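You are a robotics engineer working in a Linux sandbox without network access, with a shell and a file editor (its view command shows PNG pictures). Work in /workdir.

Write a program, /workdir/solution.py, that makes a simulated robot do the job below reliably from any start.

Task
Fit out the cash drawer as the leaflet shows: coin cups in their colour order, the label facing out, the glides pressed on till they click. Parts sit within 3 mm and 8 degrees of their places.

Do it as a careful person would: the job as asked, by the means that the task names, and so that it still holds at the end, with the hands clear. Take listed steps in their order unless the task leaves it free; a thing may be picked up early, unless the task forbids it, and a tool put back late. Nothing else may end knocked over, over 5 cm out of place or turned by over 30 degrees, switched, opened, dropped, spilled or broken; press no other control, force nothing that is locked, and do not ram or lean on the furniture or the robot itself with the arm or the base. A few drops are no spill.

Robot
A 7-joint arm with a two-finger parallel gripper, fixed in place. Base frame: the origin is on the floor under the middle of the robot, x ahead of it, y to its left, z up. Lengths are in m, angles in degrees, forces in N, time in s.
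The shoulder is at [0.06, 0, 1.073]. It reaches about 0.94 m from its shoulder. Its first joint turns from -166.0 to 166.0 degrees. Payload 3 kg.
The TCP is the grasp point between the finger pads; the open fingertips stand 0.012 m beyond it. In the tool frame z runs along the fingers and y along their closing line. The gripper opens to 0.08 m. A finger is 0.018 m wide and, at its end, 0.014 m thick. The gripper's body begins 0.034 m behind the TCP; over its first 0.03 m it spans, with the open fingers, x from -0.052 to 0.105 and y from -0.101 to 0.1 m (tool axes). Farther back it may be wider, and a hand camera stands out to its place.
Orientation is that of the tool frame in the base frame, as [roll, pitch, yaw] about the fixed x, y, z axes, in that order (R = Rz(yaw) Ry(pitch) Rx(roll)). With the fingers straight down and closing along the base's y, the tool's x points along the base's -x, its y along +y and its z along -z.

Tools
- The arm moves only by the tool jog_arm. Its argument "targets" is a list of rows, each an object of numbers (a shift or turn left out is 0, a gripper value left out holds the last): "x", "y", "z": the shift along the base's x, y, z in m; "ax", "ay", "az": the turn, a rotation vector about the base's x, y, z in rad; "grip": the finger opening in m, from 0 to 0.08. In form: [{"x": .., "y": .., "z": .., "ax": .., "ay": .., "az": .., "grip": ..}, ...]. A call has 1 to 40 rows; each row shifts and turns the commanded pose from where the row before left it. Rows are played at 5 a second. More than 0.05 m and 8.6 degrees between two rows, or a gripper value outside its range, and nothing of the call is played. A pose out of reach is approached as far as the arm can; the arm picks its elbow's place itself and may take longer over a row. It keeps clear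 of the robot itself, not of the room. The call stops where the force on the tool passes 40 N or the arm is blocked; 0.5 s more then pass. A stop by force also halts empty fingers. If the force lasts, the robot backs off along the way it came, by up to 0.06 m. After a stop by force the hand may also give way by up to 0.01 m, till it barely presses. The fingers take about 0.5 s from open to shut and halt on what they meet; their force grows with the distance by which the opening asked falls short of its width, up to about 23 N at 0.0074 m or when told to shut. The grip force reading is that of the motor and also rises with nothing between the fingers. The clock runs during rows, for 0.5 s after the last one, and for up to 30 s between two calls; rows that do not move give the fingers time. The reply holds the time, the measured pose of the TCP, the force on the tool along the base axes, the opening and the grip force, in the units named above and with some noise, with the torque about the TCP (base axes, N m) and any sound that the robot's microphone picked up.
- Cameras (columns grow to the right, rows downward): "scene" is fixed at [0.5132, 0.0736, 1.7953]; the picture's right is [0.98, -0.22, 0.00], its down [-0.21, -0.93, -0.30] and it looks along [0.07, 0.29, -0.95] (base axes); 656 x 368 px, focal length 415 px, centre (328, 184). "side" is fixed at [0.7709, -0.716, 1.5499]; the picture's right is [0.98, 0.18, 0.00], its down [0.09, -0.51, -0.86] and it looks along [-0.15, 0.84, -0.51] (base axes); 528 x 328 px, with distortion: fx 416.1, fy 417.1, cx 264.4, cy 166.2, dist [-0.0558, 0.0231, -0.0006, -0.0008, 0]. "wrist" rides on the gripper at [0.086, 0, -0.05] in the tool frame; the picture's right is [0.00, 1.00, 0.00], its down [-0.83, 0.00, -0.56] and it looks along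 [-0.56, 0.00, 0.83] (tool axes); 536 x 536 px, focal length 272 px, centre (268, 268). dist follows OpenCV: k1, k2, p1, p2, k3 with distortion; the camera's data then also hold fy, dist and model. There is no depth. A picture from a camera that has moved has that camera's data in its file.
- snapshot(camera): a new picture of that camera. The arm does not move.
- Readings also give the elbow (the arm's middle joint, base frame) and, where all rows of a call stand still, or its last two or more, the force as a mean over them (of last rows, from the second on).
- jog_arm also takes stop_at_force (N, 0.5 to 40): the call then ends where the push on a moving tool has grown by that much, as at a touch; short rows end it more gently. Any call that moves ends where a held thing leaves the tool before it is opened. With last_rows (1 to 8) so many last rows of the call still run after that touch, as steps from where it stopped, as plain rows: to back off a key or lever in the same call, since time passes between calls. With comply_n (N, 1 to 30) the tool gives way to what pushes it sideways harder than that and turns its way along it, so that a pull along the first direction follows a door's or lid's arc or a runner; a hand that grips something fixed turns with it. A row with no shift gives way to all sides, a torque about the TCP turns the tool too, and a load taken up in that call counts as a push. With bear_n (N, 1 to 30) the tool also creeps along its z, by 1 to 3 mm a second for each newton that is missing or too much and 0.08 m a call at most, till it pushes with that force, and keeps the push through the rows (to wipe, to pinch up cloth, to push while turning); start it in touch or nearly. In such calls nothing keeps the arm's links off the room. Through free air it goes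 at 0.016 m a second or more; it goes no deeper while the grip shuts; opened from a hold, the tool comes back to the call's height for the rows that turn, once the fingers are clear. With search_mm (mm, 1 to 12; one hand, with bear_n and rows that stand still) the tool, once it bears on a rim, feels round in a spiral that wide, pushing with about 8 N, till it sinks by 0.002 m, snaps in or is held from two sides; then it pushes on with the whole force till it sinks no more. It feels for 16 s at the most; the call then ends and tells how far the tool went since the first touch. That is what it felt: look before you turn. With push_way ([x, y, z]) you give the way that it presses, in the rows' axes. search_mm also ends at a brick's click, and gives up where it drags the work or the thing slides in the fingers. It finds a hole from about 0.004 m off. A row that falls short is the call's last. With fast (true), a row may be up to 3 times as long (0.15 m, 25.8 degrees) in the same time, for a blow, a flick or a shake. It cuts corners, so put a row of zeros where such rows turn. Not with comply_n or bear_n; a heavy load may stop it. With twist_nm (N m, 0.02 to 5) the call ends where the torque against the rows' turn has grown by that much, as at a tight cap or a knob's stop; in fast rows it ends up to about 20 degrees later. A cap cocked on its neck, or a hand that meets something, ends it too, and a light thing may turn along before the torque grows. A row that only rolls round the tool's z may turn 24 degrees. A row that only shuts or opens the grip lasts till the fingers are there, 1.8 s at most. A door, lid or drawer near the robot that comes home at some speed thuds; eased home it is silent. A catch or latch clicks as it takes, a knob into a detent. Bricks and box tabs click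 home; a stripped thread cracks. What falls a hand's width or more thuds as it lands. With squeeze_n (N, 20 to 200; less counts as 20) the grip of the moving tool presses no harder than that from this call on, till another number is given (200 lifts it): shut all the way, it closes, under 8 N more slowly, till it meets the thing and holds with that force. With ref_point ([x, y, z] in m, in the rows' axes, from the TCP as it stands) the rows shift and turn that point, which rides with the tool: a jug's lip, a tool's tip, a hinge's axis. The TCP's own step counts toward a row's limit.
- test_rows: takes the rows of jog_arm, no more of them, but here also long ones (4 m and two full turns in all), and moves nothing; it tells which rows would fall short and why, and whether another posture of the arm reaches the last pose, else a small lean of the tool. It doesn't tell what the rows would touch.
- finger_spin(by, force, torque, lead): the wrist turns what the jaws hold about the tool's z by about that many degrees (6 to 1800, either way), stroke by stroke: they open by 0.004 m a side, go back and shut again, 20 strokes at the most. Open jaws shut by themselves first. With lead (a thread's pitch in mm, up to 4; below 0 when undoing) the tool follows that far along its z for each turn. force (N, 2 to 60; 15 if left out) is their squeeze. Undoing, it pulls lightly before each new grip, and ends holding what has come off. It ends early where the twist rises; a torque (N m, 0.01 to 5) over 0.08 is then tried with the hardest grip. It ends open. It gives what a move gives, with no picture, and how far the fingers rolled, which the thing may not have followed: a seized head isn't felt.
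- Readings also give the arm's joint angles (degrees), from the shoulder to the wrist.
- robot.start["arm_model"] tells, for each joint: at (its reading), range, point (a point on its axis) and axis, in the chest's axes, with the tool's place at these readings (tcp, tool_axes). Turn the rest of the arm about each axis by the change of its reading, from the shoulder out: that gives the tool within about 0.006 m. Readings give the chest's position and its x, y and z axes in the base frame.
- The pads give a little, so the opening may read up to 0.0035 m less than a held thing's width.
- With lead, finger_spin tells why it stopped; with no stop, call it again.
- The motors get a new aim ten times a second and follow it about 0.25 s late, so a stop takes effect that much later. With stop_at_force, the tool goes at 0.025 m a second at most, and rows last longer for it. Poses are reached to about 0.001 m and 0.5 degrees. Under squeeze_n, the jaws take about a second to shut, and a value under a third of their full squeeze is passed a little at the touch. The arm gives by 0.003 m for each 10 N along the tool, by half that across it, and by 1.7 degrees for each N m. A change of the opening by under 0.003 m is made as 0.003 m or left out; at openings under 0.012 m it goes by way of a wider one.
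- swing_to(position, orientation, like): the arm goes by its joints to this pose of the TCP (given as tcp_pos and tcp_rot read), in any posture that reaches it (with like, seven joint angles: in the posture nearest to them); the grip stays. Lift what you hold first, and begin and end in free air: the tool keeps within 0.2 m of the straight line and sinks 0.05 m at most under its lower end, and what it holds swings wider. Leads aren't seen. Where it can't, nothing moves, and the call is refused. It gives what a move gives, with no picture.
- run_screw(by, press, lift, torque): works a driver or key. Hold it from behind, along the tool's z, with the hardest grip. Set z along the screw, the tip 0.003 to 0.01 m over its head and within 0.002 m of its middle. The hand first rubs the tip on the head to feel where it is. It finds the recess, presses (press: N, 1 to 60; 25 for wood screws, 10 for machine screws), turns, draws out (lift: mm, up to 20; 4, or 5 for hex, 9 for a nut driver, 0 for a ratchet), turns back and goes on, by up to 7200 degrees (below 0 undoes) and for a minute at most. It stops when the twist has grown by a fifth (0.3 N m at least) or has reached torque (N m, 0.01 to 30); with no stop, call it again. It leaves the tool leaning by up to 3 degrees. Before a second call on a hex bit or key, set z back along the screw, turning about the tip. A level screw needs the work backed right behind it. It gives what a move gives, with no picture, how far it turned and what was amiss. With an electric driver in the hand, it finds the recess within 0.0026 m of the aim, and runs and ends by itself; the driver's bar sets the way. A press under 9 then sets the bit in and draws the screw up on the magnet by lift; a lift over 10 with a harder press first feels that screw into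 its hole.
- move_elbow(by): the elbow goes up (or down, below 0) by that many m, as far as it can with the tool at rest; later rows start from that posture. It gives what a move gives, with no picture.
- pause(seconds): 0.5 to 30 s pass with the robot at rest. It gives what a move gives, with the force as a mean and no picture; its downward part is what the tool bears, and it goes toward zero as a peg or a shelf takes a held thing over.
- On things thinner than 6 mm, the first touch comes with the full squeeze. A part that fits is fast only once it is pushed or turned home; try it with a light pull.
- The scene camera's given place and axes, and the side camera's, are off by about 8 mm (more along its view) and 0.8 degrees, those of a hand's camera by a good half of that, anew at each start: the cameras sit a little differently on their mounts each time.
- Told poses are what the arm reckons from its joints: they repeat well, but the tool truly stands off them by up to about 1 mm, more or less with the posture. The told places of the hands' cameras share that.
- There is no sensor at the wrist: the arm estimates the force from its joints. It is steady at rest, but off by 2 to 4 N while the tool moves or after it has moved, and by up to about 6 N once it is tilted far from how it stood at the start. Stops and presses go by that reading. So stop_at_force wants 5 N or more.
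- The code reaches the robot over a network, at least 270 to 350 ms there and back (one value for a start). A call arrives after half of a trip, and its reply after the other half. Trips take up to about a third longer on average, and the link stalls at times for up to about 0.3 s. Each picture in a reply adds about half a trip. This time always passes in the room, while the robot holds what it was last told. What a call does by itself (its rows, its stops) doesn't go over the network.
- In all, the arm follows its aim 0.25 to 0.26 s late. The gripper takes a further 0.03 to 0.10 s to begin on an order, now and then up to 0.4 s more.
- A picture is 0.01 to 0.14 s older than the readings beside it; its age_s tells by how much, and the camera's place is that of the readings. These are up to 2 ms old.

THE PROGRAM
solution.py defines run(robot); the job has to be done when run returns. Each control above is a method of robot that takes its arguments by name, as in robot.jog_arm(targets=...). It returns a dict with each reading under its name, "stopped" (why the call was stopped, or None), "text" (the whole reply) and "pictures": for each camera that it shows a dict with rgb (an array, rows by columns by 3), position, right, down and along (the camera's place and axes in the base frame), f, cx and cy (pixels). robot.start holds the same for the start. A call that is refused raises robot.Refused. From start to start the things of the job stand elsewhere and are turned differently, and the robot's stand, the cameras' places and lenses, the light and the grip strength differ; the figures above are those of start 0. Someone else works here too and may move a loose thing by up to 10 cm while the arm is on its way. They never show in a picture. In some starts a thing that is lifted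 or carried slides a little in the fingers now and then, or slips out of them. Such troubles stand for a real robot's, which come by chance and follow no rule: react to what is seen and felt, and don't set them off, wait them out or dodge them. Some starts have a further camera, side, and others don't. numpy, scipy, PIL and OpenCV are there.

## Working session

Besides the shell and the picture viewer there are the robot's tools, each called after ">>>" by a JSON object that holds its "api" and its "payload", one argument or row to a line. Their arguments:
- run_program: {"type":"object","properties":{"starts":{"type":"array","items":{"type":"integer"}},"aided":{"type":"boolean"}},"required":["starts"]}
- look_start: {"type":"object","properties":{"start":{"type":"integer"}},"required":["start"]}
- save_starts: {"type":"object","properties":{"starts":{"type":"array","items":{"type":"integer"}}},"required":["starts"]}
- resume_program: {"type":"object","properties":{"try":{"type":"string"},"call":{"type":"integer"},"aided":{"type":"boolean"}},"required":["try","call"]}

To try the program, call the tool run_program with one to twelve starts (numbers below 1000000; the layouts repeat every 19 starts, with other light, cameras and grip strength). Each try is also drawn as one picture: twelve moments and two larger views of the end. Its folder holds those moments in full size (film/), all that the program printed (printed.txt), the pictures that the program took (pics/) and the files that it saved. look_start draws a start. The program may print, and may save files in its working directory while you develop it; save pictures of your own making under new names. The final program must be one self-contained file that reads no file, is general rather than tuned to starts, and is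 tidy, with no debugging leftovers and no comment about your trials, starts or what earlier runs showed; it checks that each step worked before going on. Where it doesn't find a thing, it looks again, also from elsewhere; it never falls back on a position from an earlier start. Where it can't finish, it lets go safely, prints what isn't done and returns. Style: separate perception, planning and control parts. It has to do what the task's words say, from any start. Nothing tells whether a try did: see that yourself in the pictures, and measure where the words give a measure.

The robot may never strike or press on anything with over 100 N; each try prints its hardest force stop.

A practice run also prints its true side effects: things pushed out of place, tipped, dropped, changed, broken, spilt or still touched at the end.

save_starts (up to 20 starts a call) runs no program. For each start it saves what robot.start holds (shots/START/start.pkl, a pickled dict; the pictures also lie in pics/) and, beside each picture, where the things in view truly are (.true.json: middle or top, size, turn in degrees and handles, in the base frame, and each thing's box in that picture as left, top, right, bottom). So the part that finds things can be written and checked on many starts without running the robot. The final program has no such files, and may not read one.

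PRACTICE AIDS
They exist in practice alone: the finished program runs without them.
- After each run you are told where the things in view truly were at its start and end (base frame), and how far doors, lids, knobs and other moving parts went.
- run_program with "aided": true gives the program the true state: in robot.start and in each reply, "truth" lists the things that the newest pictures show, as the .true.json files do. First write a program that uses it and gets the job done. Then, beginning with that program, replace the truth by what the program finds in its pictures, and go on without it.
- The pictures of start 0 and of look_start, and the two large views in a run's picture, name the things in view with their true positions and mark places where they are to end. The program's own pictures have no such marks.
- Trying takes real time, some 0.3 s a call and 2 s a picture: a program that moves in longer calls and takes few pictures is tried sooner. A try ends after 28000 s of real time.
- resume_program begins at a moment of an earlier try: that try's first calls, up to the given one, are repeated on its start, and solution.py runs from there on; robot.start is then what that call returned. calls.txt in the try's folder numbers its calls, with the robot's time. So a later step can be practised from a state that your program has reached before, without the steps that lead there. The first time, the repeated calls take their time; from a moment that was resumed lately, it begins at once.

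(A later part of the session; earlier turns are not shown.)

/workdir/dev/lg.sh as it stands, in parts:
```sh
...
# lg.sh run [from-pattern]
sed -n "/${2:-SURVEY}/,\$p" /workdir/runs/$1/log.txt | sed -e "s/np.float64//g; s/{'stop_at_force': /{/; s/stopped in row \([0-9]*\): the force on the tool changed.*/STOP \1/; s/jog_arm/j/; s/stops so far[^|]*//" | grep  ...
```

>>> {"api": "run_program", "payload": {
  "starts": [60,61,62,63,64,65],
  "aided": true
}}

```text
start 60: the program ran to its end; ended at 1785 s after 815 calls; force stops 0; side effects: none; picture: runs/030_start60/film.png
truly, at the start (base frame, m): long divider middle [0.271, 0.585, 0.767], turned 45.0 degrees; cross divider middle [0.354, 0.499, 0.767], turned 45.0 degrees; cross divider middle [0.326, 0.527, 0.767], turned 45.0 degrees; cross divider middle [0.298, 0.555, 0.767], turned 45.0 degrees; yellow coin cup middle [0.697, 0.204, 0.775], turned -45.0 degrees; note weight middle [0.657, 0.055, 0.77], turned 42.0 degrees; red coin cup middle [0.58, 0.119, 0.775], turned 54.0 degrees; note weight middle [0.705, 0.083, 0.77], turned 49.0 degrees; green coin cup middle [0.748, 0.252, 0.775], turned -46.0 degrees; note weight middle [0.772, 0.139, 0.77], turned 41.0 degrees; blue coin cup middle [0.645, 0.162, 0.775], turned -54.0 degrees; note weight middle [0.802, 0.177, 0.77], turned 42.0 degrees; drawer lock middle [0.481, 0.17, 0.767], turned -45.0 degrees; drawer pull middle [0.401, 0.245, 0.759], turned -45.0 degrees; cash label middle [0.327, 0.327, 0.764], turned -45.0 degrees; drawer glide middle [0.172, 0.541, 0.764], turned -29.0 degrees
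truly, at the end (base frame, m): long divider middle [0.51, 0.354, 0.768], turned -45.0 degrees; cross divider middle [0.492, 0.439, 0.768], turned 45.0 degrees; cross divider middle [0.543, 0.388, 0.768], turned 45.0 degrees; cross divider middle [0.594, 0.337, 0.768], turned 45.0 degrees; yellow coin cup middle [0.415, 0.412, 0.769], turned -45.0 degrees; note weight middle [0.503, 0.501, 0.764], turned -45.0 degrees; red coin cup middle [0.466, 0.361, 0.769], turned -45.0 degrees; note weight middle [0.554, 0.45, 0.764], turned -45.0 degrees; green coin cup middle [0.517, 0.311, 0.769], turned -45.0 degrees; note weight middle [0.605, 0.398, 0.764], turned -45.0 degrees; blue coin cup middle [0.567, 0.259, 0.769], turned -45.0 degrees; note weight middle [0.655, 0.348, 0.764], turned -46.0 degrees; drawer lock middle [0.526, 0.244, 0.785], turned -45.0 degrees; drawer pull middle [0.439, 0.277, 0.754], turned -47.0 degrees; cash label middle [0.39, 0.365, 0.778], turned -45.0 degrees; drawer glide middle [0.172, 0.541, 0.764], turned -29.0 degrees
Stopped: the pull is not where it was.
Not fitted: 1 pull, 4 glides.

start 61: the program ran to its end; ended at 1721 s after 846 calls; force stops 0; side effects: none; picture: runs/030_start61/film.png
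truly, at the start (base frame, m): long divider middle [0.2, 0.585, 0.767], turned 45.0 degrees; cross divider middle [0.284, 0.499, 0.767], turned 45.0 degrees; cross divider middle [0.255, 0.527, 0.767], turned 45.0 degrees; cross divider middle [0.227, 0.555, 0.767], turned 45.0 degrees; yellow coin cup middle [0.621, 0.213, 0.775], turned -35.0 degrees; note weight middle [0.597, 0.041, 0.77], turned 40.0 degrees; red coin cup middle [0.523, 0.101, 0.775], turned -45.0 degrees; note weight middle [0.643, 0.1, 0.77], turned 49.0 degrees; green coin cup middle [0.677, 0.256, 0.775], turned -45.0 degrees; note weight middle [0.704, 0.131, 0.77], turned 67.0 degrees; blue coin cup middle [0.56, 0.167, 0.775], turned 130.0 degrees; note weight middle [0.748, 0.186, 0.77], turned 45.0 degrees; drawer lock middle [0.41, 0.17, 0.767], turned -45.0 degrees; drawer pull middle [0.331, 0.245, 0.759], turned -45.0 degrees; cash label middle [0.257, 0.327, 0.764], turned -45.0 degrees; drawer glide middle [0.183, 0.627, 0.764], turned 98.0 degrees
truly, at the end (base frame, m): long divider middle [0.439, 0.355, 0.768], turned -45.0 degrees; cross divider middle [0.421, 0.439, 0.768], turned 45.0 degrees; cross divider middle [0.473, 0.388, 0.768], turned 45.0 degrees; cross divider middle [0.524, 0.337, 0.768], turned 45.0 degrees; yellow coin cup middle [0.343, 0.412, 0.769], turned -45.0 degrees; note weight middle [0.432, 0.501, 0.764], turned -45.0 degrees; red coin cup middle [0.395, 0.361, 0.769], turned -45.0 degrees; note weight middle [0.483, 0.449, 0.764], turned -45.0 degrees; green coin cup middle [0.447, 0.31, 0.769], turned -45.0 degrees; note weight middle [0.534, 0.399, 0.764], turned -45.0 degrees; blue coin cup middle [0.497, 0.26, 0.769], turned 135.0 degrees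; note weight middle [0.585, 0.348, 0.764], turned -46.0 degrees; drawer lock middle [0.456, 0.244, 0.785], turned -45.0 degrees; drawer pull middle [0.372, 0.286, 0.772], turned -45.0 degrees; cash label middle [0.321, 0.365, 0.778], turned -45.0 degrees; drawer glide middle [0.639, 0.335, 0.799], turned 60.0 degrees
Stopped: the glide is hemmed in.
Not fitted: 1 glide.

start 62: the program ran to its end; ended at 1132 s after 547 calls; force stops 0; side effects: none; picture: runs/030_start62/film.png
truly, at the start (base frame, m): long divider middle [0.2, 0.514, 0.767], turned 45.0 degrees; cross divider middle [0.284, 0.428, 0.767], turned 45.0 degrees; cross divider middle [0.255, 0.456, 0.767], turned 45.0 degrees; cross divider middle [0.227, 0.484, 0.767], turned 45.0 degrees; yellow coin cup middle [0.625, 0.14, 0.775], turned -44.0 degrees; note weight middle [0.591, -0.06, 0.77], turned -30.0 degrees; red coin cup middle [0.532, 0.008, 0.775], turned 121.0 degrees; note weight middle [0.639, 0.011, 0.77], turned 35.0 degrees; green coin cup middle [0.677, 0.185, 0.775], turned -45.0 degrees; note weight middle [0.695, 0.063, 0.77], turned 52.0 degrees; blue coin cup middle [0.562, 0.075, 0.775], turned -49.0 degrees; note weight middle [0.743, 0.115, 0.77], turned 41.0 degrees; drawer lock middle [0.41, 0.099, 0.767], turned -45.0 degrees; drawer pull middle [0.331, 0.174, 0.759], turned -45.0 degrees; cash label middle [0.257, 0.257, 0.764], turned -45.0 degrees; drawer glide middle [0.139, 0.519, 0.764], turned -22.0 degrees
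truly, at the end (base frame, m): long divider middle [0.439, 0.284, 0.768], turned -45.0 degrees; cross divider middle [0.421, 0.368, 0.768], turned 45.0 degrees; cross divider middle [0.472, 0.317, 0.768], turned 45.0 degrees; cross divider middle [0.524, 0.266, 0.768], turned 45.0 degrees; yellow coin cup middle [0.343, 0.341, 0.769], turned -45.0 degrees; note weight middle [0.432, 0.43, 0.764], turned -45.0 degrees; red coin cup middle [0.395, 0.29, 0.769], turned 135.0 degrees; note weight middle [0.584, 0.277, 0.764], turned -46.0 degrees; green coin cup middle [0.446, 0.24, 0.769], turned -45.0 degrees; note weight middle [0.483, 0.379, 0.764], turned -45.0 degrees; blue coin cup middle [0.497, 0.188, 0.769], turned -45.0 degrees; note weight middle [0.534, 0.328, 0.764], turned -45.0 degrees; drawer lock middle [0.455, 0.173, 0.785], turned -45.0 degrees; drawer pull middle [0.372, 0.216, 0.772], turned -45.0 degrees; cash label middle [0.32, 0.295, 0.778], turned -45.0 degrees; drawer glide middle [0.639, 0.264, 0.799], turned -72.0 degrees
The drawer is fitted out.

start 63: the program ran to its end; ended at 1002 s after 405 calls; force stops 0; side effects: none; picture: runs/030_start63/film.png
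truly, at the start (base frame, m): long divider middle [0.306, 0.691, 0.767], turned 45.0 degrees; cross divider middle [0.39, 0.605, 0.767], turned 45.0 degrees; cross divider middle [0.361, 0.633, 0.767], turned 45.0 degrees; cross divider middle [0.333, 0.661, 0.767], turned 45.0 degrees; yellow coin cup middle [0.736, 0.321, 0.775], turned -43.0 degrees; note weight middle [0.701, 0.141, 0.77], turned 51.0 degrees; red coin cup middle [0.629, 0.207, 0.775], turned -45.0 degrees; note weight middle [0.742, 0.184, 0.77], turned 42.0 degrees; green coin cup middle [0.783, 0.362, 0.775], turned -45.0 degrees; note weight middle [0.799, 0.249, 0.77], turned 42.0 degrees; blue coin cup middle [0.678, 0.254, 0.775], turned -45.0 degrees; note weight middle [0.843, 0.285, 0.77], turned 60.0 degrees; drawer lock middle [0.516, 0.276, 0.767], turned -45.0 degrees; drawer pull middle [0.437, 0.351, 0.759], turned -45.0 degrees; cash label middle [0.363, 0.433, 0.764], turned -45.0 degrees; drawer glide middle [0.273, 0.71, 0.764], turned -123.0 degrees
truly, at the end (base frame, m): long divider middle [0.546, 0.461, 0.768], turned -45.0 degrees; cross divider middle [0.528, 0.545, 0.768], turned 45.0 degrees; cross divider middle [0.579, 0.494, 0.768], turned 45.0 degrees; cross divider middle [0.395, 0.598, 0.759], turned 45.0 degrees; yellow coin cup middle [0.736, 0.321, 0.775], turned -43.0 degrees; note weight middle [0.701, 0.141, 0.77], turned 51.0 degrees; red coin cup middle [0.629, 0.207, 0.775], turned -45.0 degrees; note weight middle [0.742, 0.184, 0.77], turned 42.0 degrees; green coin cup middle [0.783, 0.362, 0.775], turned -45.0 degrees; note weight middle [0.799, 0.249, 0.77], turned 42.0 degrees; blue coin cup middle [0.678, 0.254, 0.775], turned -45.0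 degrees; note weight middle [0.843, 0.285, 0.77], turned 60.0 degrees; drawer lock middle [0.516, 0.276, 0.767], turned -45.0 degrees; drawer pull middle [0.437, 0.351, 0.759], turned -45.0 degrees; cash label middle [0.363, 0.433, 0.764], turned -45.0 degrees; drawer glide middle [0.273, 0.71, 0.764], turned -123.0 degrees
Stopped: the cross divider is not where it was.
Not fitted: 1 cross divider, 4 note weights, 4 coin cups, 1 lock, 1 label, 1 pull, 4 glides.

start 64: the program ran to its end; ended at 961 s after 465 calls; force stops 0; side effects: none; picture: runs/030_start64/film.png
truly, at the start (base frame, m): long divider middle [0.235, 0.549, 0.767], turned 45.0 degrees; cross divider middle [0.319, 0.463, 0.767], turned 45.0 degrees; cross divider middle [0.291, 0.491, 0.767], turned 45.0 degrees; cross divider middle [0.262, 0.52, 0.767], turned 45.0 degrees; yellow coin cup middle [0.645, 0.182, 0.775], turned 55.0 degrees; note weight middle [0.626, -0.003, 0.77], turned 43.0 degrees; red coin cup middle [0.568, 0.072, 0.775], turned -42.0 degrees; note weight middle [0.67, 0.041, 0.77], turned -140.0 degrees; green coin cup middle [0.713, 0.221, 0.775], turned -45.0 degrees; note weight middle [0.708, 0.122, 0.77], turned 56.0 degrees; blue coin cup middle [0.61, 0.117, 0.775], turned -45.0 degrees; note weight middle [0.783, 0.15, 0.77], turned 45.0 degrees; drawer lock middle [0.446, 0.135, 0.767], turned -45.0 degrees; drawer pull middle [0.366, 0.21, 0.759], turned -45.0 degrees; cash label middle [0.292, 0.292, 0.764], turned -45.0 degrees; drawer glide middle [0.166, 0.527, 0.764], turned 26.0 degrees
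truly, at the end (base frame, m): long divider middle [0.475, 0.319, 0.768], turned -45.0 degrees; cross divider middle [0.457, 0.403, 0.768], turned 45.0 degrees; cross divider middle [0.508, 0.352, 0.768], turned 45.0 degrees; cross divider middle [0.559, 0.301, 0.768], turned 45.0 degrees; yellow coin cup middle [0.379, 0.377, 0.769], turned 135.0 degrees; note weight middle [0.467, 0.465, 0.764], turned -45.0 degrees; red coin cup middle [0.431, 0.326, 0.769], turned -45.0 degrees; note weight middle [0.518, 0.414, 0.764], turned -46.0 degrees; green coin cup middle [0.481, 0.275, 0.769], turned -45.0 degrees; note weight middle [0.569, 0.363, 0.764], turned -45.0 degrees; blue coin cup middle [0.532, 0.224, 0.769], turned -45.0 degrees; note weight middle [0.62, 0.313, 0.764], turned -46.0 degrees; drawer lock middle [0.491, 0.209, 0.785], turned -45.0 degrees; drawer pull middle [0.407, 0.251, 0.772], turned -45.0 degrees; cash label middle [0.355, 0.33, 0.778], turned -45.0 degrees; drawer glide middle [0.674, 0.299, 0.799], turned -15.0 degrees
The drawer is fitted out.

start 65: the program ran to its end; ended at 1040 s after 499 calls; force stops 1, the hardest at 53 N; side effects: none; picture: runs/030_start65/film.png
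truly, at the start (base frame, m): long divider middle [0.235, 0.62, 0.767], turned 45.0 degrees; cross divider middle [0.319, 0.534, 0.767], turned 45.0 degrees; cross divider middle [0.291, 0.562, 0.767], turned 45.0 degrees; cross divider middle [0.262, 0.59, 0.767], turned 45.0 degrees; yellow coin cup middle [0.664, 0.25, 0.775], turned -40.0 degrees; note weight middle [0.629, 0.074, 0.77], turned 23.0 degrees; red coin cup middle [0.558, 0.136, 0.775], turned -45.0 degrees; note weight middle [0.674, 0.121, 0.77], turned 40.0 degrees; green coin cup middle [0.713, 0.291, 0.775], turned -45.0 degrees; note weight middle [0.709, 0.158, 0.77], turned 42.0 degrees; blue coin cup middle [0.611, 0.197, 0.775], turned -61.0 degrees; note weight middle [0.757, 0.226, 0.77], turned 152.0 degrees; drawer lock middle [0.446, 0.205, 0.767], turned -45.0 degrees; drawer pull middle [0.366, 0.28, 0.759], turned -45.0 degrees; cash label middle [0.292, 0.363, 0.764], turned -45.0 degrees; drawer glide middle [0.153, 0.605, 0.764], turned 21.0 degrees
truly, at the end (base frame, m): long divider middle [0.474, 0.39, 0.768], turned -45.0 degrees; cross divider middle [0.457, 0.474, 0.768], turned 45.0 degrees; cross divider middle [0.508, 0.424, 0.768], turned 45.0 degrees; cross divider middle [0.559, 0.373, 0.768], turned 45.0 degrees; yellow coin cup middle [0.379, 0.447, 0.769], turned -45.0 degrees; note weight middle [0.468, 0.536, 0.764], turned -45.0 degrees; red coin cup middle [0.43, 0.397, 0.769], turned -45.0 degrees; note weight middle [0.518, 0.485, 0.764], turned -45.0 degrees; green coin cup middle [0.481, 0.346, 0.769], turned -45.0 degrees; note weight middle [0.57, 0.434, 0.764], turned -45.0 degrees; blue coin cup middle [0.532, 0.295, 0.769], turned -45.0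 degrees; note weight middle [0.621, 0.382, 0.764], turned -43.0 degrees; drawer lock middle [0.491, 0.279, 0.785], turned -45.0 degrees; drawer pull middle [0.408, 0.322, 0.772], turned -45.0 degrees; cash label middle [0.356, 0.401, 0.778], turned -45.0 degrees; drawer glide middle [0.674, 0.37, 0.799], turned -30.0 degrees
The drawer is fitted out.
```

```bash
cd /workdir && python dev/sm.py 030 | sed 's/  */ /g' | cut -c1-130 | awk '{k=$0; sub(/^ [0-9]+:/,"",k); if (k!=p) print; p=k}' | head -70
```

```text
030_start60 calls 815 t 1782 snaps 0 presses 7 [-9.08,0.34] Stopped: the pull is not where it was. Not fitted: 1 pull, 4 glides.
 245:SLIP coin cup red 119.25] 
 245:travel the arm was stopped on its way
 245:lower the arm was stopped on its way
 276:SLIP coin cup red 122.55] 
 276:travel the arm was stopped on its way
 276:lower the arm was stopped on its way
 372:SLIP lock brass 131.55] 
 372:travel the arm was stopped on its way
 372:lower the arm was stopped on its way
 499:feel pull
 500:pull 8 touches
 507:SECURE pull False [ 0. 0. 0. 0. 0. -0.]
 511:sight the pull is not where it was
030_start61 calls 846 t 1712 snaps 3 presses 10 [-0.77,-0.16] Stopped: the glide is hemmed in. Not fitted: 1 glide.
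 SURVEY ('yellow', 'red', 'green', 'blue') 18
 244:sight the coin cup is not where it was
 365:feel lock brass
 411:lower the lock does not go in
 418:lock brass 17 touches
 420:stopover
 587:glide white 6 touches
 629:SLIP glide white 104.96] 
 629:travel the arm was stopped on its way
 629:lower the arm was stopped on its way
 651:righting the fallen glide can't be gripped where it lies
 651:tug the glide is hemmed in
 671:righting the fallen glide can't be gripped where it lies
 671:tug the glide is hemmed in
 690:righting the fallen glide can't be gripped where it lies
 690:tug the glide is hemmed in
 709:righting the fallen glide can't be gripped where it lies
 709:tug the glide is hemmed in
 729:righting the fallen glide can't be gripped where it lies
 729:tug the glide is hemmed in
 748:righting the fallen glide can't be gripped where it lies
 748:tug the glide is hemmed in
 767:righting the fallen glide can't be gripped where it lies
 767:tug the glide is hemmed in
 787:righting the fallen glide can't be gripped where it lies
 787:tug the glide is hemmed in
 806:righting the fallen glide can't be gripped where it lies
 806:tug the glide is hemmed in
 825:righting the fallen glide can't be gripped where it lies
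 825:tug the glide is hemmed in
 844:righting the fallen glide can't be gripped where it lies
 844:tug the glide is hemmed in
030_start62 calls 547 t 1103 snaps 4 presses 11 [-0.35,0.22] The drawer is fitted out.
 170:SLIP note weight brass [275.28 -79.19 118.76] 
 170:travel the arm was stopped on its way
 170:lower the arm was stopped on its way
030_start63 calls 405 t 999 snaps 0 presses 3 [-0.18,0.02] Stopped: the cross divider is not where it was. Not fitted: 1 cross div
 123:SLIP cross divider 115.92] 
 123:travel the arm was stopped on its way
 123:lower the arm was stopped on its way
 134:fetch the cross divider can't be gripped where it is
 134:tug the cross divider is hemmed in
 153:fetch the cross divider can't be gripped where it is
 191:sight the cross divider is not where it was
 268:fetch the cross divider can't be gripped where it is
 310:tug the cross divider is hemmed in
 320:fetch the cross divider can't be gripped where it is
 320:tug the cross divider is hemmed in
 339:fetch the cross divider can't be gripped where it is
 403:sight the cross divider is not where it was
030_start64 calls 465 t 937 snaps 4 presses 11 [0.46,1.31] The drawer is fitted out.
030_start65 calls 499 t 1014 snaps 4 presses 11 [0.35,1.27] The drawer is fitted out.
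 216:stopover
 372:HARD stopped in row 12: the force on the tool passed its limit at 53 N (th
 443:glide white 2 touches
```

```bash
cd /workdir && show(){ awk -v a="[$2]" -v b="[$3]" '$1==a{f=1} f{print} $1==b{exit}' runs/$1/log.txt | sed "s/np.float64//g; s/  */ /g; s/{'stop_at_force': \([0-9.]*\)}/s\1/; s/jog_arm/j/; s/stopped in row/STOP/; s/the force on the tool.*//; s/ q=.*//" | cut -c1-${W:-125}; }; declare -f show > dev/show.sh; grep -n "TAKEN pull" runs/030_start60/log.txt | cut -c1-40; show 030_start60 440 462; echo ...; show 030_start60 494 508; echo; show 030_start65 366 376
```

```text
532:  TAKEN pull None [   0.39 -186.6   
[440] j 4 s8.0 [ -91.09 -123.4 65.95] F [0.0, 0.6, -0.3] op 0.0019 
 INSERTED label [ 0.31 0.36 13.03 0.04 0.16 -0.12]
[441] j 1 [ -91.09 -123.4 65.95] F [-0.1, 1.0, -0.3] op 0.0148 
[442] j 5 [ -91.44 -124.18 105.75] F [0.9, 0.4, -1.3] op 0.0148 
[443] j 1 [ -91.3 -124.04 105.75] F [0.9, 0.4, -1.5] op 0.0 
[444] j 1 [ -91.94 -117.46 105.65] F [-0.9, 0.3, -1.0] op 0.0 
[445] j 5 s8.0 [ -92.51 -117.61 82.65] F [0.4, 0.1, -0.1] op 0.0 
[446] j 22 s15 [ -92.37 -116.19 69.75] F [0.5, 0.0, 2.1] op 0.0 STOP 19: 
[447] j 4 [ -91.94 -118.17 93.75] F [0.8, 0.7, -0.8] op 0.0 
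 PRESSED label 15 [0.34 1.48]
 SECURE label True [ 0. 0. 0. 0. 0. -0.]
[448] j 14 [ 0.38 -204.18 85.85] F [0.1, 0.5, -0.3] op 0.0 
[449] j 1 [ 0.24 -204.18 85.95] F [0.2, 0.5, -0.3] op 0.0798 
[451] pic 71 t=962.3
 refit pull True [ 0.02 -0.4 -0.2 -0.39 -0. 0.01] [((0.93), 138)] est-true [-0.59 1.6 -1.43] tilt 3
[452] j 6 s8.0 [ -0.11 -203.97 56.75] F [0.6, 0.5, -0.2] op 0.0798 
[453] j 5 s8.0 [ 0.52 -204.46 46.15] F [1.1, 0.5, -0.3] op 0.0798 
[454] j 4 s8.0 [ 0.45 -204.39 35.85] F [2.1, -0.4, -1.0] op 0.0798 
[455] j 4 s8.0 [ 0.1 -204.32 30.45] F [0.9, -0.2, -1.1] op 0.0798 
[456] j 1 [ 1.16 -204.11 30.95] F [3.7, -2.6, -0.3] op 0.0703 
[457] j 5 [ 0.59 -204.11 50.35] F [0.4, 0.1, -1.4] op 0.0703 
 TAKEN pull None [ 0.39 -186.6 4.65 2.61 -0. 0.14] heading 90 lean 0 [ 0.18 0. 0.58 0. -2.51 -0. ]
[458] j 7 [ -0.43 -144.43 98.45] F [0.2, 0.9, -1.3] op 0.0703 
[460] pic 72 t=977.1
 in_hand [-0.57 -0.14 0.08 -1.11 0.26 0.91] [((0.87), 111)] est-true [-0.15 1.07 -0.92] tilt 1
 drawer_in [0.29 0.21 0.07] [-0.03 0.02 0.06] 0.95 596
[461] j 6 s8.0 [ -0.29 -144. 70.95] F [0.2, 1.1, -0.4] op 0.0703 
[462] j 5 s8.0 [ -0.07 -144.36 66.45] F [0.6, 0.2, -0.3] op 0.0703 
...

[366] j 3 s8.0 [ -91.71 -123.16 66.75] F [-0.8, 1.4, -1.3] op 0.002 
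 INSERTED label [-0.13 0.43 13.54 0.13 -0.31 0.01]
[367] j 1 [ -91.64 -123.09 66.75] F [-0.7, 1.3, -1.1] op 0.015 
[368] j 5 [ -91.29 -123.86 106.45] F [-0.5, 1.7, -2.5] op 0.015 
[369] j 1 [ -91.43 -123.72 106.35] F [-0.4, 1.6, -2.5] op 0.0 
[370] j 1 [ -91.77 -117.29 106.75] F [-1.5, 0.8, -0.6] op 0.0 
[371] j 5 s8.0 [ -91.84 -117.08 82.75] F [-0.7, 1.5, -0.7] op 0.0 
[372] j 22 s15 [ -91.63 -117.71 70.65] F [-1.8, 1.4, -1.9] op 0.0 stops so far: 1, the hardest at 53 N | STOP 12: 
[373] j 4 [ -91.27 -117.36 95.75] F [-2.6, 1.7, -2.5] op 0.0 stops so far: 1, the hardest at 53 N
 PRESSED label 15 [1.22 0.08]
 SECURE label True [0. 0. 0. 0. 0. 0.]
[374] j 14 [ 0.42 -203.58 85.25] F [-0.4, 1.7, -0.6] op 0.0 stops so far: 1, the hardest at 53 N
[375] j 1 [ 0.42 -203.58 85.35] F [-0.5, 1.7, -0.6] op 0.08 stops so far: 1, the hardest at 53 N
[377] pic 52 t=802.0
 refit pull True [-0.35 0.1 -0.24 0.08 0. 0.03] [((0.8), 119)] est-true [-2.06 1.62 -2. ] tilt 3
[378] j 6 s8.0 [ 0.07 -204.22 56.35] F [-1.9, 2.0, 0.1] op 0.08 stops so far: 1, the hardest at 53 N
[379] j 4 s8.0 [ 0.35 -204.36 46.45] F [-3.0, 1.0, -1.6] op 0.08 stops so far: 1, the hardest at 53 N
[380] j 5 s8.0 [ 0.21 -203.79 35.95] F [-1.9, 1.4, 0.5] op 0.08 stops so far: 1, the hardest at 53 N
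[381] j 5 s8.0 [ 0.35 -203.93 30.95] F [-0.8, 2.1, 0.1] op 0.08 stops so far: 1, the hardest at 53 N
[382] j 1 [ 0.92 -203.94 31.15] F [1.9, 1.3, 0.8] op 0.0705 stops so far: 1, the hardest at 53 N
[383] j 5 [ 0.07 -204.22 50.75] F [-1.2, 1.5, -1.1] op 0.0705 stops so far: 1, the hardest at 53 N
 TAKEN pull None [ 0.05 -186.63 4.67 2.6 -0. 0.07] heading 90 lean 0 [ 0.38 0. 0.75 0. -2.5 -0. ]
[384] j 7 [ -0.39 -143.97 98.85] F [-0.7, 1.8, 0.4] op 0.0705 stops so far: 1, the hardest at 53 N
[386] pic 53 t=817.2
 in_hand [-1. 0.47 -0.42 0.24 0.7 1.1 ] [((0.9), 122)] est-true [-1.75 1.99 -1.75] tilt 1
 drawer_in [-0.11 0.25 -0.22] [-0.04 0.07 0.08] 0.96 628
[387] j 6 s8.0 [ 0.32 -143.97 71.25] F [-1.2, 1.2, -0.2] op 0.0705 stops so far: 1, the hardest at 53 N
[388] j 5 s8.0 [ 0.39 -144.18 67.15] F [0.2, 2.2, -1.9] op 0.0705 stops so far: 1, the hardest at 53 N
[389] j 16 s8.0 [ 0.46 -144.68 45.15] F [-1.2, 1.8, 1.1] op 0.0705 stops so far: 1, the hardest at 53 N | STOP 16: 
 INSERTED pull [-0.01 -0.05 0.24 -0.06 0. 0.42]
[390] j 1 [ 0.39 -144.61 45.15] F [-1.5, 2.6, 0.8] op 0.08 stops so far: 1, the hardest at 53 N
[391] j 5 [ 0.81 -144.33 85.25] F [-0.9, 1.9, -1.0] op 0.08 stops so far: 1, the hardest at 53 N
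[392] j 1 [ 0.74 -144.4 85.05] F [-1.0, 1.8, -0.8] op 0.05 stops so far: 1, the hardest at 53 N
[393] j 2 [ -0.66 -135.77 85.55] F [-1.4, -0.4, -2.5] op 0.05 stops so far: 1, the hardest at 53 N
[394] j 5 s8.0 [ 0.19 -135.2 72.55] F [-3.3, 2.3, 0.7] op 0.05 stops so far: 1, the hardest at 53 N
[395] j 24 s20 [ -0.16 -133.86 60.55] F [-0.4, 1.9, 1.8] op 0.05 stops so far: 1, the hardest at 53 N | STOP 18: 
[396] j 4 [ -0.23 -135.63 84.85] F [-0.9, 0.4, -1.1] op 0.05 stops so far: 1, the hardest at 53 N
 PRESSED pull 20 [1.27 1.7 ]
 SECURE pull True [ 0. -0. 0. 0. 0. 0.]
[397] j 8 [-228.78 -178.98 89.25] F [-1.6, 1.3, -0.4] op 0.05 stops so far: 1, the hardest at 53 N
[398] j 1 [-228.64 -178.84 89.35] F [-1.6, 1.1, -0.7] op 0.026 stops so far: 1, the hardest at 53 N
[400] pic 54 t=845.9
 refit glide True [ 0.09 -0.18 0.04 -0. -0. -0. ] [((0.95), 71), ((0.95), 71), ((0.31), 23)] est-true [149.3 -57.5 -1.3] tilt
[401] j 6 s8.0 [-229.13 -178.63 60.55] F [-0.9, 2.0, 0.5] op 0.026 stops so far: 1, the hardest at 53 N
[402] j 4 s8.0 [-228.35 -178.56 49.65] F [-1.2, 1.9, 0.1] op 0.026 stops so far: 1, the hardest at 53 N
[403] j 5 s8.0 [-229.06 -179.12 40.55] F [-1.2, 1.0, -0.3] op 0.026 stops so far: 1, the hardest at 53 N
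[404] j 5 s8.0 [-229.7 -179.33 34.45] F [-0.3, 2.1, -0.6] op 0.026 stops so far: 1, the hardest at 53 N
[405] j 1 [-229.7 -179.47 34.55] F [-0.5, 2.0, -0.3] op 0.0152 stops so far: 1, the hardest at 53 N
[406] j 5 [-229.27 -179.05 55.05] F [0.0, 1.4, -0.1] op 0.0152 stops so far: 1, the hardest at 53 N
 TAKEN glide white [-228.85 -178.79 18.04 -0. -0. -0. ] heading 120 lean 0 [-0.17 0. 0.21 0. -0.1 -0. ]
[407] j 18 [-155.61 79.97 95.55] F [-0.2, 1.4, -2.4] op 0.0152 stops so far: 1, the hardest at 53 N
[409] pic 55 t=863.1
 in_hand [-0.29 -0.21 -0.17 -0.51 -0.09 -0. ] [((0.98), 56)] est-true [222. 201.78 59.52] tilt 0
 drawer_in [-0.01 0.44 -0.62] [0.02 0.01 0.03] 0.99 184
[410] j 5 s8.0 [-155.19 80.39 84.25] F [-1.1, 2.8, -1.1] op 0.0152 stops so far: 1, the hardest at 53 N
[411] j 5 s8.0 [-155.12 80.61 80.05] F [-0.6, 2.5, -0.6] op 0.0152 stops so far: 1, the hardest at 53 N
[412] j 3 s8.0 [-154.98 80.46 79.45] F [-0.1, 0.8, -1.1] op 0.0152 stops so far: 1, the hardest at 53 N
[413] j 8 s8.0 [-154.69 80.61 70.75] F [-3.1, 2.4, 2.7] op 0.0152 stops so far: 1, the hardest at 53 N
 INSERTED glide [-0.16 0.76 1.07 0.21 -0.14 0.09]
[414] j 1 [-154.76 80.54 70.75] F [-2.3, 3.4, -1.2] op 0.0262 stops so far: 1, the hardest at 53 N
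[415] j 5 [-154.41 80.18 107.95] F [-1.5, 1.7, -2.0] op 0.0262 stops so far: 1, the hardest at 53 N
[416] j 1 [-154.41 80.32 107.95] F [-1.4, 1.6, -2.1] op 0.0 stops so far: 1, the hardest at 53 N
[417] j 1 [-155.19 79.55 108.15] F [-0.8, 1.0, -2.8] op 0.0 stops so far: 1, the hardest at 53 N
[418] j 5 s8.0 [-155.19 80.82 90.85] F [-0.7, 0.1, -1.1] op 0.0 stops so far: 1, the hardest at 53 N
[419] j 24 s20 [-155.26 81.03 78.45] F [-3.0, -0.7, 2.3] op 0.0 heard: snap | stops so far: 1, the hardest at 53 N | STOP 21:
[420] j 4 [-155.26 81.03 102.45] F [-0.1, 0.2, -1.5] op 0.0 stops so far: 1, the hardest at 53 N
 PRESSED glide 20 [0.65 0.75]
 SECURE glide True [ 0. -0. 0. 0. 0. 0.]
[421] j 9 [-379.36 -122.07 89.15] F [-1.2, 2.8, 0.4] op 0.0 stops so far: 1, the hardest at 53 N
[422] j 1 [-379.22 -121.78 89.55] F [-1.2, 2.5, 0.2] op 0.026 stops so far: 1, the hardest at 53 N
[424] pic 56 t=892.8
 refit glide True [-0.53 0.03 0. -0. -0. 0. ] [((0.96), 72), ((0.96), 72), ((0.45), 34)] est-true [-1.53 -0.32 -1.35] tilt 0
[425] j 6 s8.0 [-379.29 -121.71 60.45] F [-2.1, 1.4, -0.6] op 0.026 stops so far: 1, the hardest at 53 N
[426] j 5 s8.0 [-379.29 -121.29 50.65] F [-0.9, 1.2, 0.0] op 0.026 stops so far: 1, the hardest at 53 N
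[427] j 5 s8.0 [-379.71 -122.28 39.15] F [-0.4, 1.9, -0.9] op 0.026 stops so far: 1, the hardest at 53 N
[428] j 5 s8.0 [-379.78 -122.06 35.15] F [-1.5, 1.5, 0.7] op 0.026 stops so far: 1, the hardest at 53 N
[429] j 1 [-379.78 -122.06 35.25] F [-1.5, 1.6, 0.7] op 0.0147 stops so far: 1, the hardest at 53 N
[430] j 5 [-379.71 -121. 54.85] F [-0.8, 1.9, -1.5] op 0.0147 stops so far: 1, the hardest at 53 N
 TAKEN glide white [-379.68 -121.61 18. -0. 0. 0. ] heading 130 lean 0 [-0.29 0. 0.95 -0. 0.1 0. ]
[431] j 33 [156.01 80.89 95.95] F [-2.7, 1.7, 0.2] op 0.0147 stops so far: 1, the hardest at 53 N
[433] pic 57 t=913.0
 in_hand [-0.2 -0.05 0.04 -0.21 -0.03 0. ] [((0.54), 29)] est-true [-0.3 0.62 -1.41] tilt 0
 drawer_in [-0.46 -0.37 0.14] [-0.03 0.03 0.05] 0.95 178
[434] j 5 s8.0 [154.66 79.12 85.25] F [-1.6, 1.4, -1.2] op 0.0147 stops so far: 1, the hardest at 53 N
[435] j 4 s8.0 [154.81 79.12 79.95] F [-2.2, 0.5, -0.9] op 0.0147 stops so far: 1, the hardest at 53 N
[436] j 8 s8.0 [154.38 79.26 77.65] F [-1.7, 1.1, -0.8] op 0.0145 stops so far: 1, the hardest at 53 N | STOP 6: 
[437] j 4 [154.8 78.84 87.25] F [-1.2, 0.2, -2.1] op 0.0145 stops so far: 1, the hardest at 53 N
[438] j 3 [154.74 79.62 96.65] F [0.4, 1.4, -0.3] op 0.0145 stops so far: 1, the hardest at 53 N
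[440] pic 58 t=923.6
 in_hand [-0.56 0.14 0.04 1.07 1.19 0. ] [((0.83), 43)] est-true [-1.47 0.78 -1.97] tilt 3
 drawer_in [-0.61 -0.45 0.51] [-0.02 0.03 0.03] 0.97 184
[441] j 4 s8.0 [155.09 79.55 87.95] F [-1.7, 1.1, -0.8] op 0.0145 stops so far: 1, the hardest at 53 N
[442] j 5 s8.0 [154.88 79.47 82.45] F [-1.5, 0.1, -1.7] op 0.0145 stops so far: 1, the hardest at 53 N
[443] j 10 s8.0 [155.3 79.9 71.35] F [-2.6, 0.8, 2.3] op 0.0145 stops so far: 1, the hardest at 53 N | STOP 10: 
 INSERTED glide [-0.33 0.03 1.17 -0.15 0.04 0.3 ]
[444] j 1 [155.3 79.9 71.25] F [-2.7, 0.9, 1.3] op 0.0255 stops so far: 1, the hardest at 53 N
[445] j 5 [155.09 79.4 111.05] F [-1.8, 1.1, -2.0] op 0.0255 stops so far: 1, the hardest at 53 N
[446] j 1 [155.09 79.4 110.85] F [-1.8, 1.2, -1.9] op 0.0 stops so far: 1, the hardest at 53 N
[447] j 1 [155.09 79.4 110.85] F [-1.9, 1.2, -2.1] op 0.0 stops so far: 1, the hardest at 53 N
[448] j 4 s8.0 [154.88 79.47 91.25] F [-2.5, 1.2, -0.2] op 0.0 stops so far: 1, the hardest at 53 N
[449] j 24 s20 [155.23 79.97 78.55] F [-2.6, 1.5, 3.2] op 0.0 heard: snap | stops so far: 1, the hardest at 53 N | STOP 21: 
[450] j 4 [154.88 79.19 102.45] F [-0.9, 0.9, -1.2] op 0.0 stops so far: 1, the hardest at 53 N
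 PRESSED glide 20 [0.73 0.56]
 SECURE glide True [ 0. 0. 0. 0. 0. -0.]
[451] j 15 [-366.36 -51.8 89.85] F [-0.6, 2.5, 0.6] op 0.0 stops so far: 1, the hardest at 53 N
[452] j 1 [-366.29 -51.73 89.85] F [-1.4, 2.3, 0.6] op 0.026 stops so far: 1, the hardest at 53 N
[454] pic 59 t=951.8
 refit glide True [-0.23 0.46 0.01 -0. -0. 0. ] [((0.95), 71), ((0.95), 71), ((0.44), 33)] est-true [-523.48 -132.26 -36.34] 
[455] j 6 s8.0 [-366.29 -52.16 60.75] F [-1.5, 1.2, -0.5] op 0.026 stops so far: 1, the hardest at 53 N
[456] j 5 s8.0 [-366.64 -52.23 49.75] F [0.6, 1.2, -0.6] op 0.026 stops so far: 1, the hardest at 53 N
[457] j 4 s8.0 [-366.64 -52.51 40.45] F [-2.0, 1.7, -0.1] op 0.026 stops so far: 1, the hardest at 53 N
[458] j 4 s8.0 [-367. -52.86 33.95] F [-1.5, -0.1, -1.1] op 0.026 stops so far: 1, the hardest at 53 N
[459] j 1 [-367.07 -52.79 34.25] F [-1.5, 0.0, -1.0] op 0.0145 stops so far: 1, the hardest at 53 N
[460] j 5 [-367. -52.86 54.85] F [-1.1, 2.2, -1.0] op 0.0145 stops so far: 1, the hardest at 53 N
 TAKEN glide white [-366.69 -52.3 18.01 -0. -0. -0. ] heading 120 lean 0 [-0.24 0. -0.06 0. -0.1 -0. ]
[461] j 15 [-153.99 -77.22 94.55] F [-1.0, 2.0, -1.2] op 0.0145 stops so far: 1, the hardest at 53 N
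[463] pic 60 t=968.1
 in_hand [-0.23 -0.22 -0.03 -0.31 -0.02 -0. ] [((0.96), 48)] est-true [-311.37 -156.95 24.13] tilt 0
 drawer_in [-0.19 0.22 -0.41] [-0.01 0.02 0.02] 0.92 255
[464] j 5 s8.0 [-154.56 -77.36 84.45] F [-2.1, 1.6, 1.0] op 0.0145 stops so far: 1, the hardest at 53 N
[465] j 5 s8.0 [-155.19 -76.87 79.85] F [-0.8, 1.6, -0.7] op 0.0145 stops so far: 1, the hardest at 53 N
[466] j 9 s8.0 [-154.84 -76.65 70.35] F [-2.1, 0.2, 4.2] op 0.0145 stops so far: 1, the hardest at 53 N
 INSERTED glide [-0.2 0.36 1.08 0.17 0.14 -0. ]
[467] j 1 [-154.84 -76.8 70.45] F [-1.1, 2.2, -0.4] op 0.0255 stops so far: 1, the hardest at 53 N
[468] j 5 [-154.63 -76.87 107.65] F [-0.3, -1.5, -2.5] op 0.0255 stops so far: 1, the hardest at 53 N
[469] j 1 [-154.63 -76.87 107.55] F [-0.5, -1.5, -2.5] op 0.0 stops so far: 1, the hardest at 53 N
[470] j 1 [-155.12 -76.09 107.45] F [-1.0, -1.8, -2.3] op 0.0 stops so far: 1, the hardest at 53 N
[471] j 5 s8.0 [-155.4 -76.65 91.85] F [-1.5, 1.8, -1.1] op 0.0 stops so far: 1, the hardest at 53 N
[472] j 25 s20 [-154.84 -76.94 78.45] F [-1.1, -0.2, 0.7] op 0.0 heard: snap | stops so far: 1, the hardest at 53 N | STOP 19
[473] j 4 [-154.7 -77.08 103.25] F [-2.1, -0.3, -0.9] op 0.0 stops so far: 1, the hardest at 53 N
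 PRESSED glide 20 [0.65 0.41]
 SECURE glide True [ 0. -0. 0. 0. 0. 0.]
[474] j 7 [-297.47 73.02 88.65] F [-1.8, 2.1, -0.9] op 0.0 stops so far: 1, the hardest at 53 N
[475] j 1 [-297.54 73.09 88.75] F [-1.9, 2.2, -0.9] op 0.026 stops so far: 1, the hardest at 53 N
[477] pic 61 t=994.8
 refit glide True [ 0.1 1.02 0.01 -0. 0. -0. ] [((0.96), 72), ((0.96), 72), ((0.32), 25)] est-true [-453.43 -6.39 -36.34] til
[478] j 6 s8.0 [-297.26 73.51 60.35] F [-1.6, 1.4, -1.3] op 0.026 stops so far: 1, the hardest at 53 N
[479] j 5 s8.0 [-296.55 73.51 50.65] F [-2.3, 1.0, -0.5] op 0.026 stops so far: 1, the hardest at 53 N
[480] j 4 s8.0 [-296.76 74.01 40.55] F [-0.5, 0.4, -0.2] op 0.026 stops so far: 1, the hardest at 53 N
[481] j 5 s8.0 [-296.34 73.44 34.25] F [-1.0, 0.9, -1.2] op 0.026 stops so far: 1, the hardest at 53 N
[482] j 1 [-296.41 73.37 34.35] F [-1.1, 0.9, -1.2] op 0.0152 stops so far: 1, the hardest at 53 N
[483] j 5 [-296.34 73.44 54.65] F [-1.4, 0.5, -1.7] op 0.0152 stops so far: 1, the hardest at 53 N
 TAKEN glide white [-296.64 73.58 18.01 -0. -0. -0. ] heading 110 lean 0 [-0.28 0. 0.04 0. 0.2 -0. ]
[484] j 28 [155.09 -77.43 94.95] F [-0.9, 2.1, 0.2] op 0.0152 stops so far: 1, the hardest at 53 N
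[486] pic 62 t=1013.9
 in_hand [-0.27 -0.25 -0.29 -0.34 0.07 0. ] [((0.7), 39)] est-true [ -2.39 -157.03 24.17] tilt 0
 drawer_in [-0.3 0.29 -0.3 ] [ 0.01 -0.01 0.04] 0.98 237
[487] j 5 s8.0 [155.02 -76.37 84.55] F [-1.3, 0.3, 0.0] op 0.0152 stops so far: 1, the hardest at 53 N
[488] j 5 s8.0 [155.02 -76.37 79.45] F [-0.6, 0.3, -2.5] op 0.0152 stops so far: 1, the hardest at 53 N
[489] j 3 s8.0 [154.45 -77.64 79.95] F [0.1, 1.3, -1.2] op 0.0152 stops so far: 1, the hardest at 53 N
[490] j 3 s8.0 [155.16 -76.66 79.05] F [0.0, 0.7, 0.8] op 0.0152 stops so far: 1, the hardest at 53 N
[491] j 8 s8.0 [155.37 -76.58 70.45] F [1.1, 1.4, 2.5] op 0.0152 stops so far: 1, the hardest at 53 N
 INSERTED glide [-0.26 0.49 0.82 0.14 -0.08 -0.31]
[492] j 1 [155.37 -76.58 70.55] F [0.0, 1.9, -0.9] op 0.0262 stops so far: 1, the hardest at 53 N
[493] j 5 [155.02 -76.94 107.95] F [-0.6, 0.4, -1.4] op 0.0262 stops so far: 1, the hardest at 53 N
[494] j 1 [155.02 -76.8 107.95] F [-0.3, 0.4, -1.5] op 0.0 stops so far: 1, the hardest at 53 N
[495] j 1 [155.02 -76.8 107.95] F [-0.4, 0.5, -1.4] op 0.0 stops so far: 1, the hardest at 53 N
[496] j 5 s8.0 [155.09 -76.73 90.85] F [-0.8, 1.3, -1.7] op 0.0 stops so far: 1, the hardest at 53 N
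[497] j 24 s20 [154.8 -77.01 78.65] F [-2.0, 1.3, 1.3] op 0.0 heard: snap | stops so far: 1, the hardest at 53 N | STOP 18: 
[498] j 4 [155.37 -76.87 102.45] F [0.2, 0.2, 0.2] op 0.0 stops so far: 1, the hardest at 53 N
 PRESSED glide 20 [0.85 0.56]
 SECURE glide True [ 0. -0. 0. 0. 0. 0.]
[499] j 6 [ 0.19 -101.19 228.75] F [-1.4, 1.3, -0.1] op 0.0 stops so far: 1, the hardest at 53 N
cpu 73.948627021
```

```bash
cd /workdir; ls; wc -l src/*.py; cat dev/build.sh; cat dev/show.sh; ls -d */ | head -50
```

```text
dev
pics
runs
shots
solution.py
src
start0
view
   28 src/00_head.py
  233 src/10_geometry.py
  171 src/20_shapes.py
  105 src/25_kinds.py
  186 src/30_pictures.py
   65 src/35_search.py
   53 src/40_drawer.py
   88 src/45_colours.py
   92 src/47_fallen.py
  226 src/50_bench.py
  218 src/60_planning.py
   65 src/70_arm.py
  223 src/75_hand.py
  191 src/80_job.py
 1944 total
#!/bin/bash
# build.sh [final]
cd /workdir
python - "$@" <<'P'
import glob,sys
s='\n\n'.join(open(f).read().rstrip('\n')+'\n' for f in sorted(glob.glob('src/[0-9]*.py')))
if 'final' not in sys.argv:
    import os
    h=open('dev/hooks.py').read()
    s+=h.replace('#MORE',open('dev/more.py').read() if os.path.exists('dev/more.py') else '')
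    for f in sys.argv[1:]: s+='\n'+open(f).read()
compile(s,'solution.py','exec'); open('solution.py','w').write(s); print(len(s.split('\n')),'lines')
P
show () 
{ 
    awk -v a="[$2]" -v b="[$3]" '$1==a{f=1} f{print} $1==b{exit}' runs/$1/log.txt | sed "s/np.float64//g; s/  */ /g; s/{'stop_at_force': \([0-9.]*\)}/s\1/; s/jog_arm/j/; s/stopped in row/STOP/; s/the force on the tool.*//; s/ q=.*//" | cut -c1-${W:-125}
}
dev/
pics/
runs/
shots/
src/
start0/
view/
```

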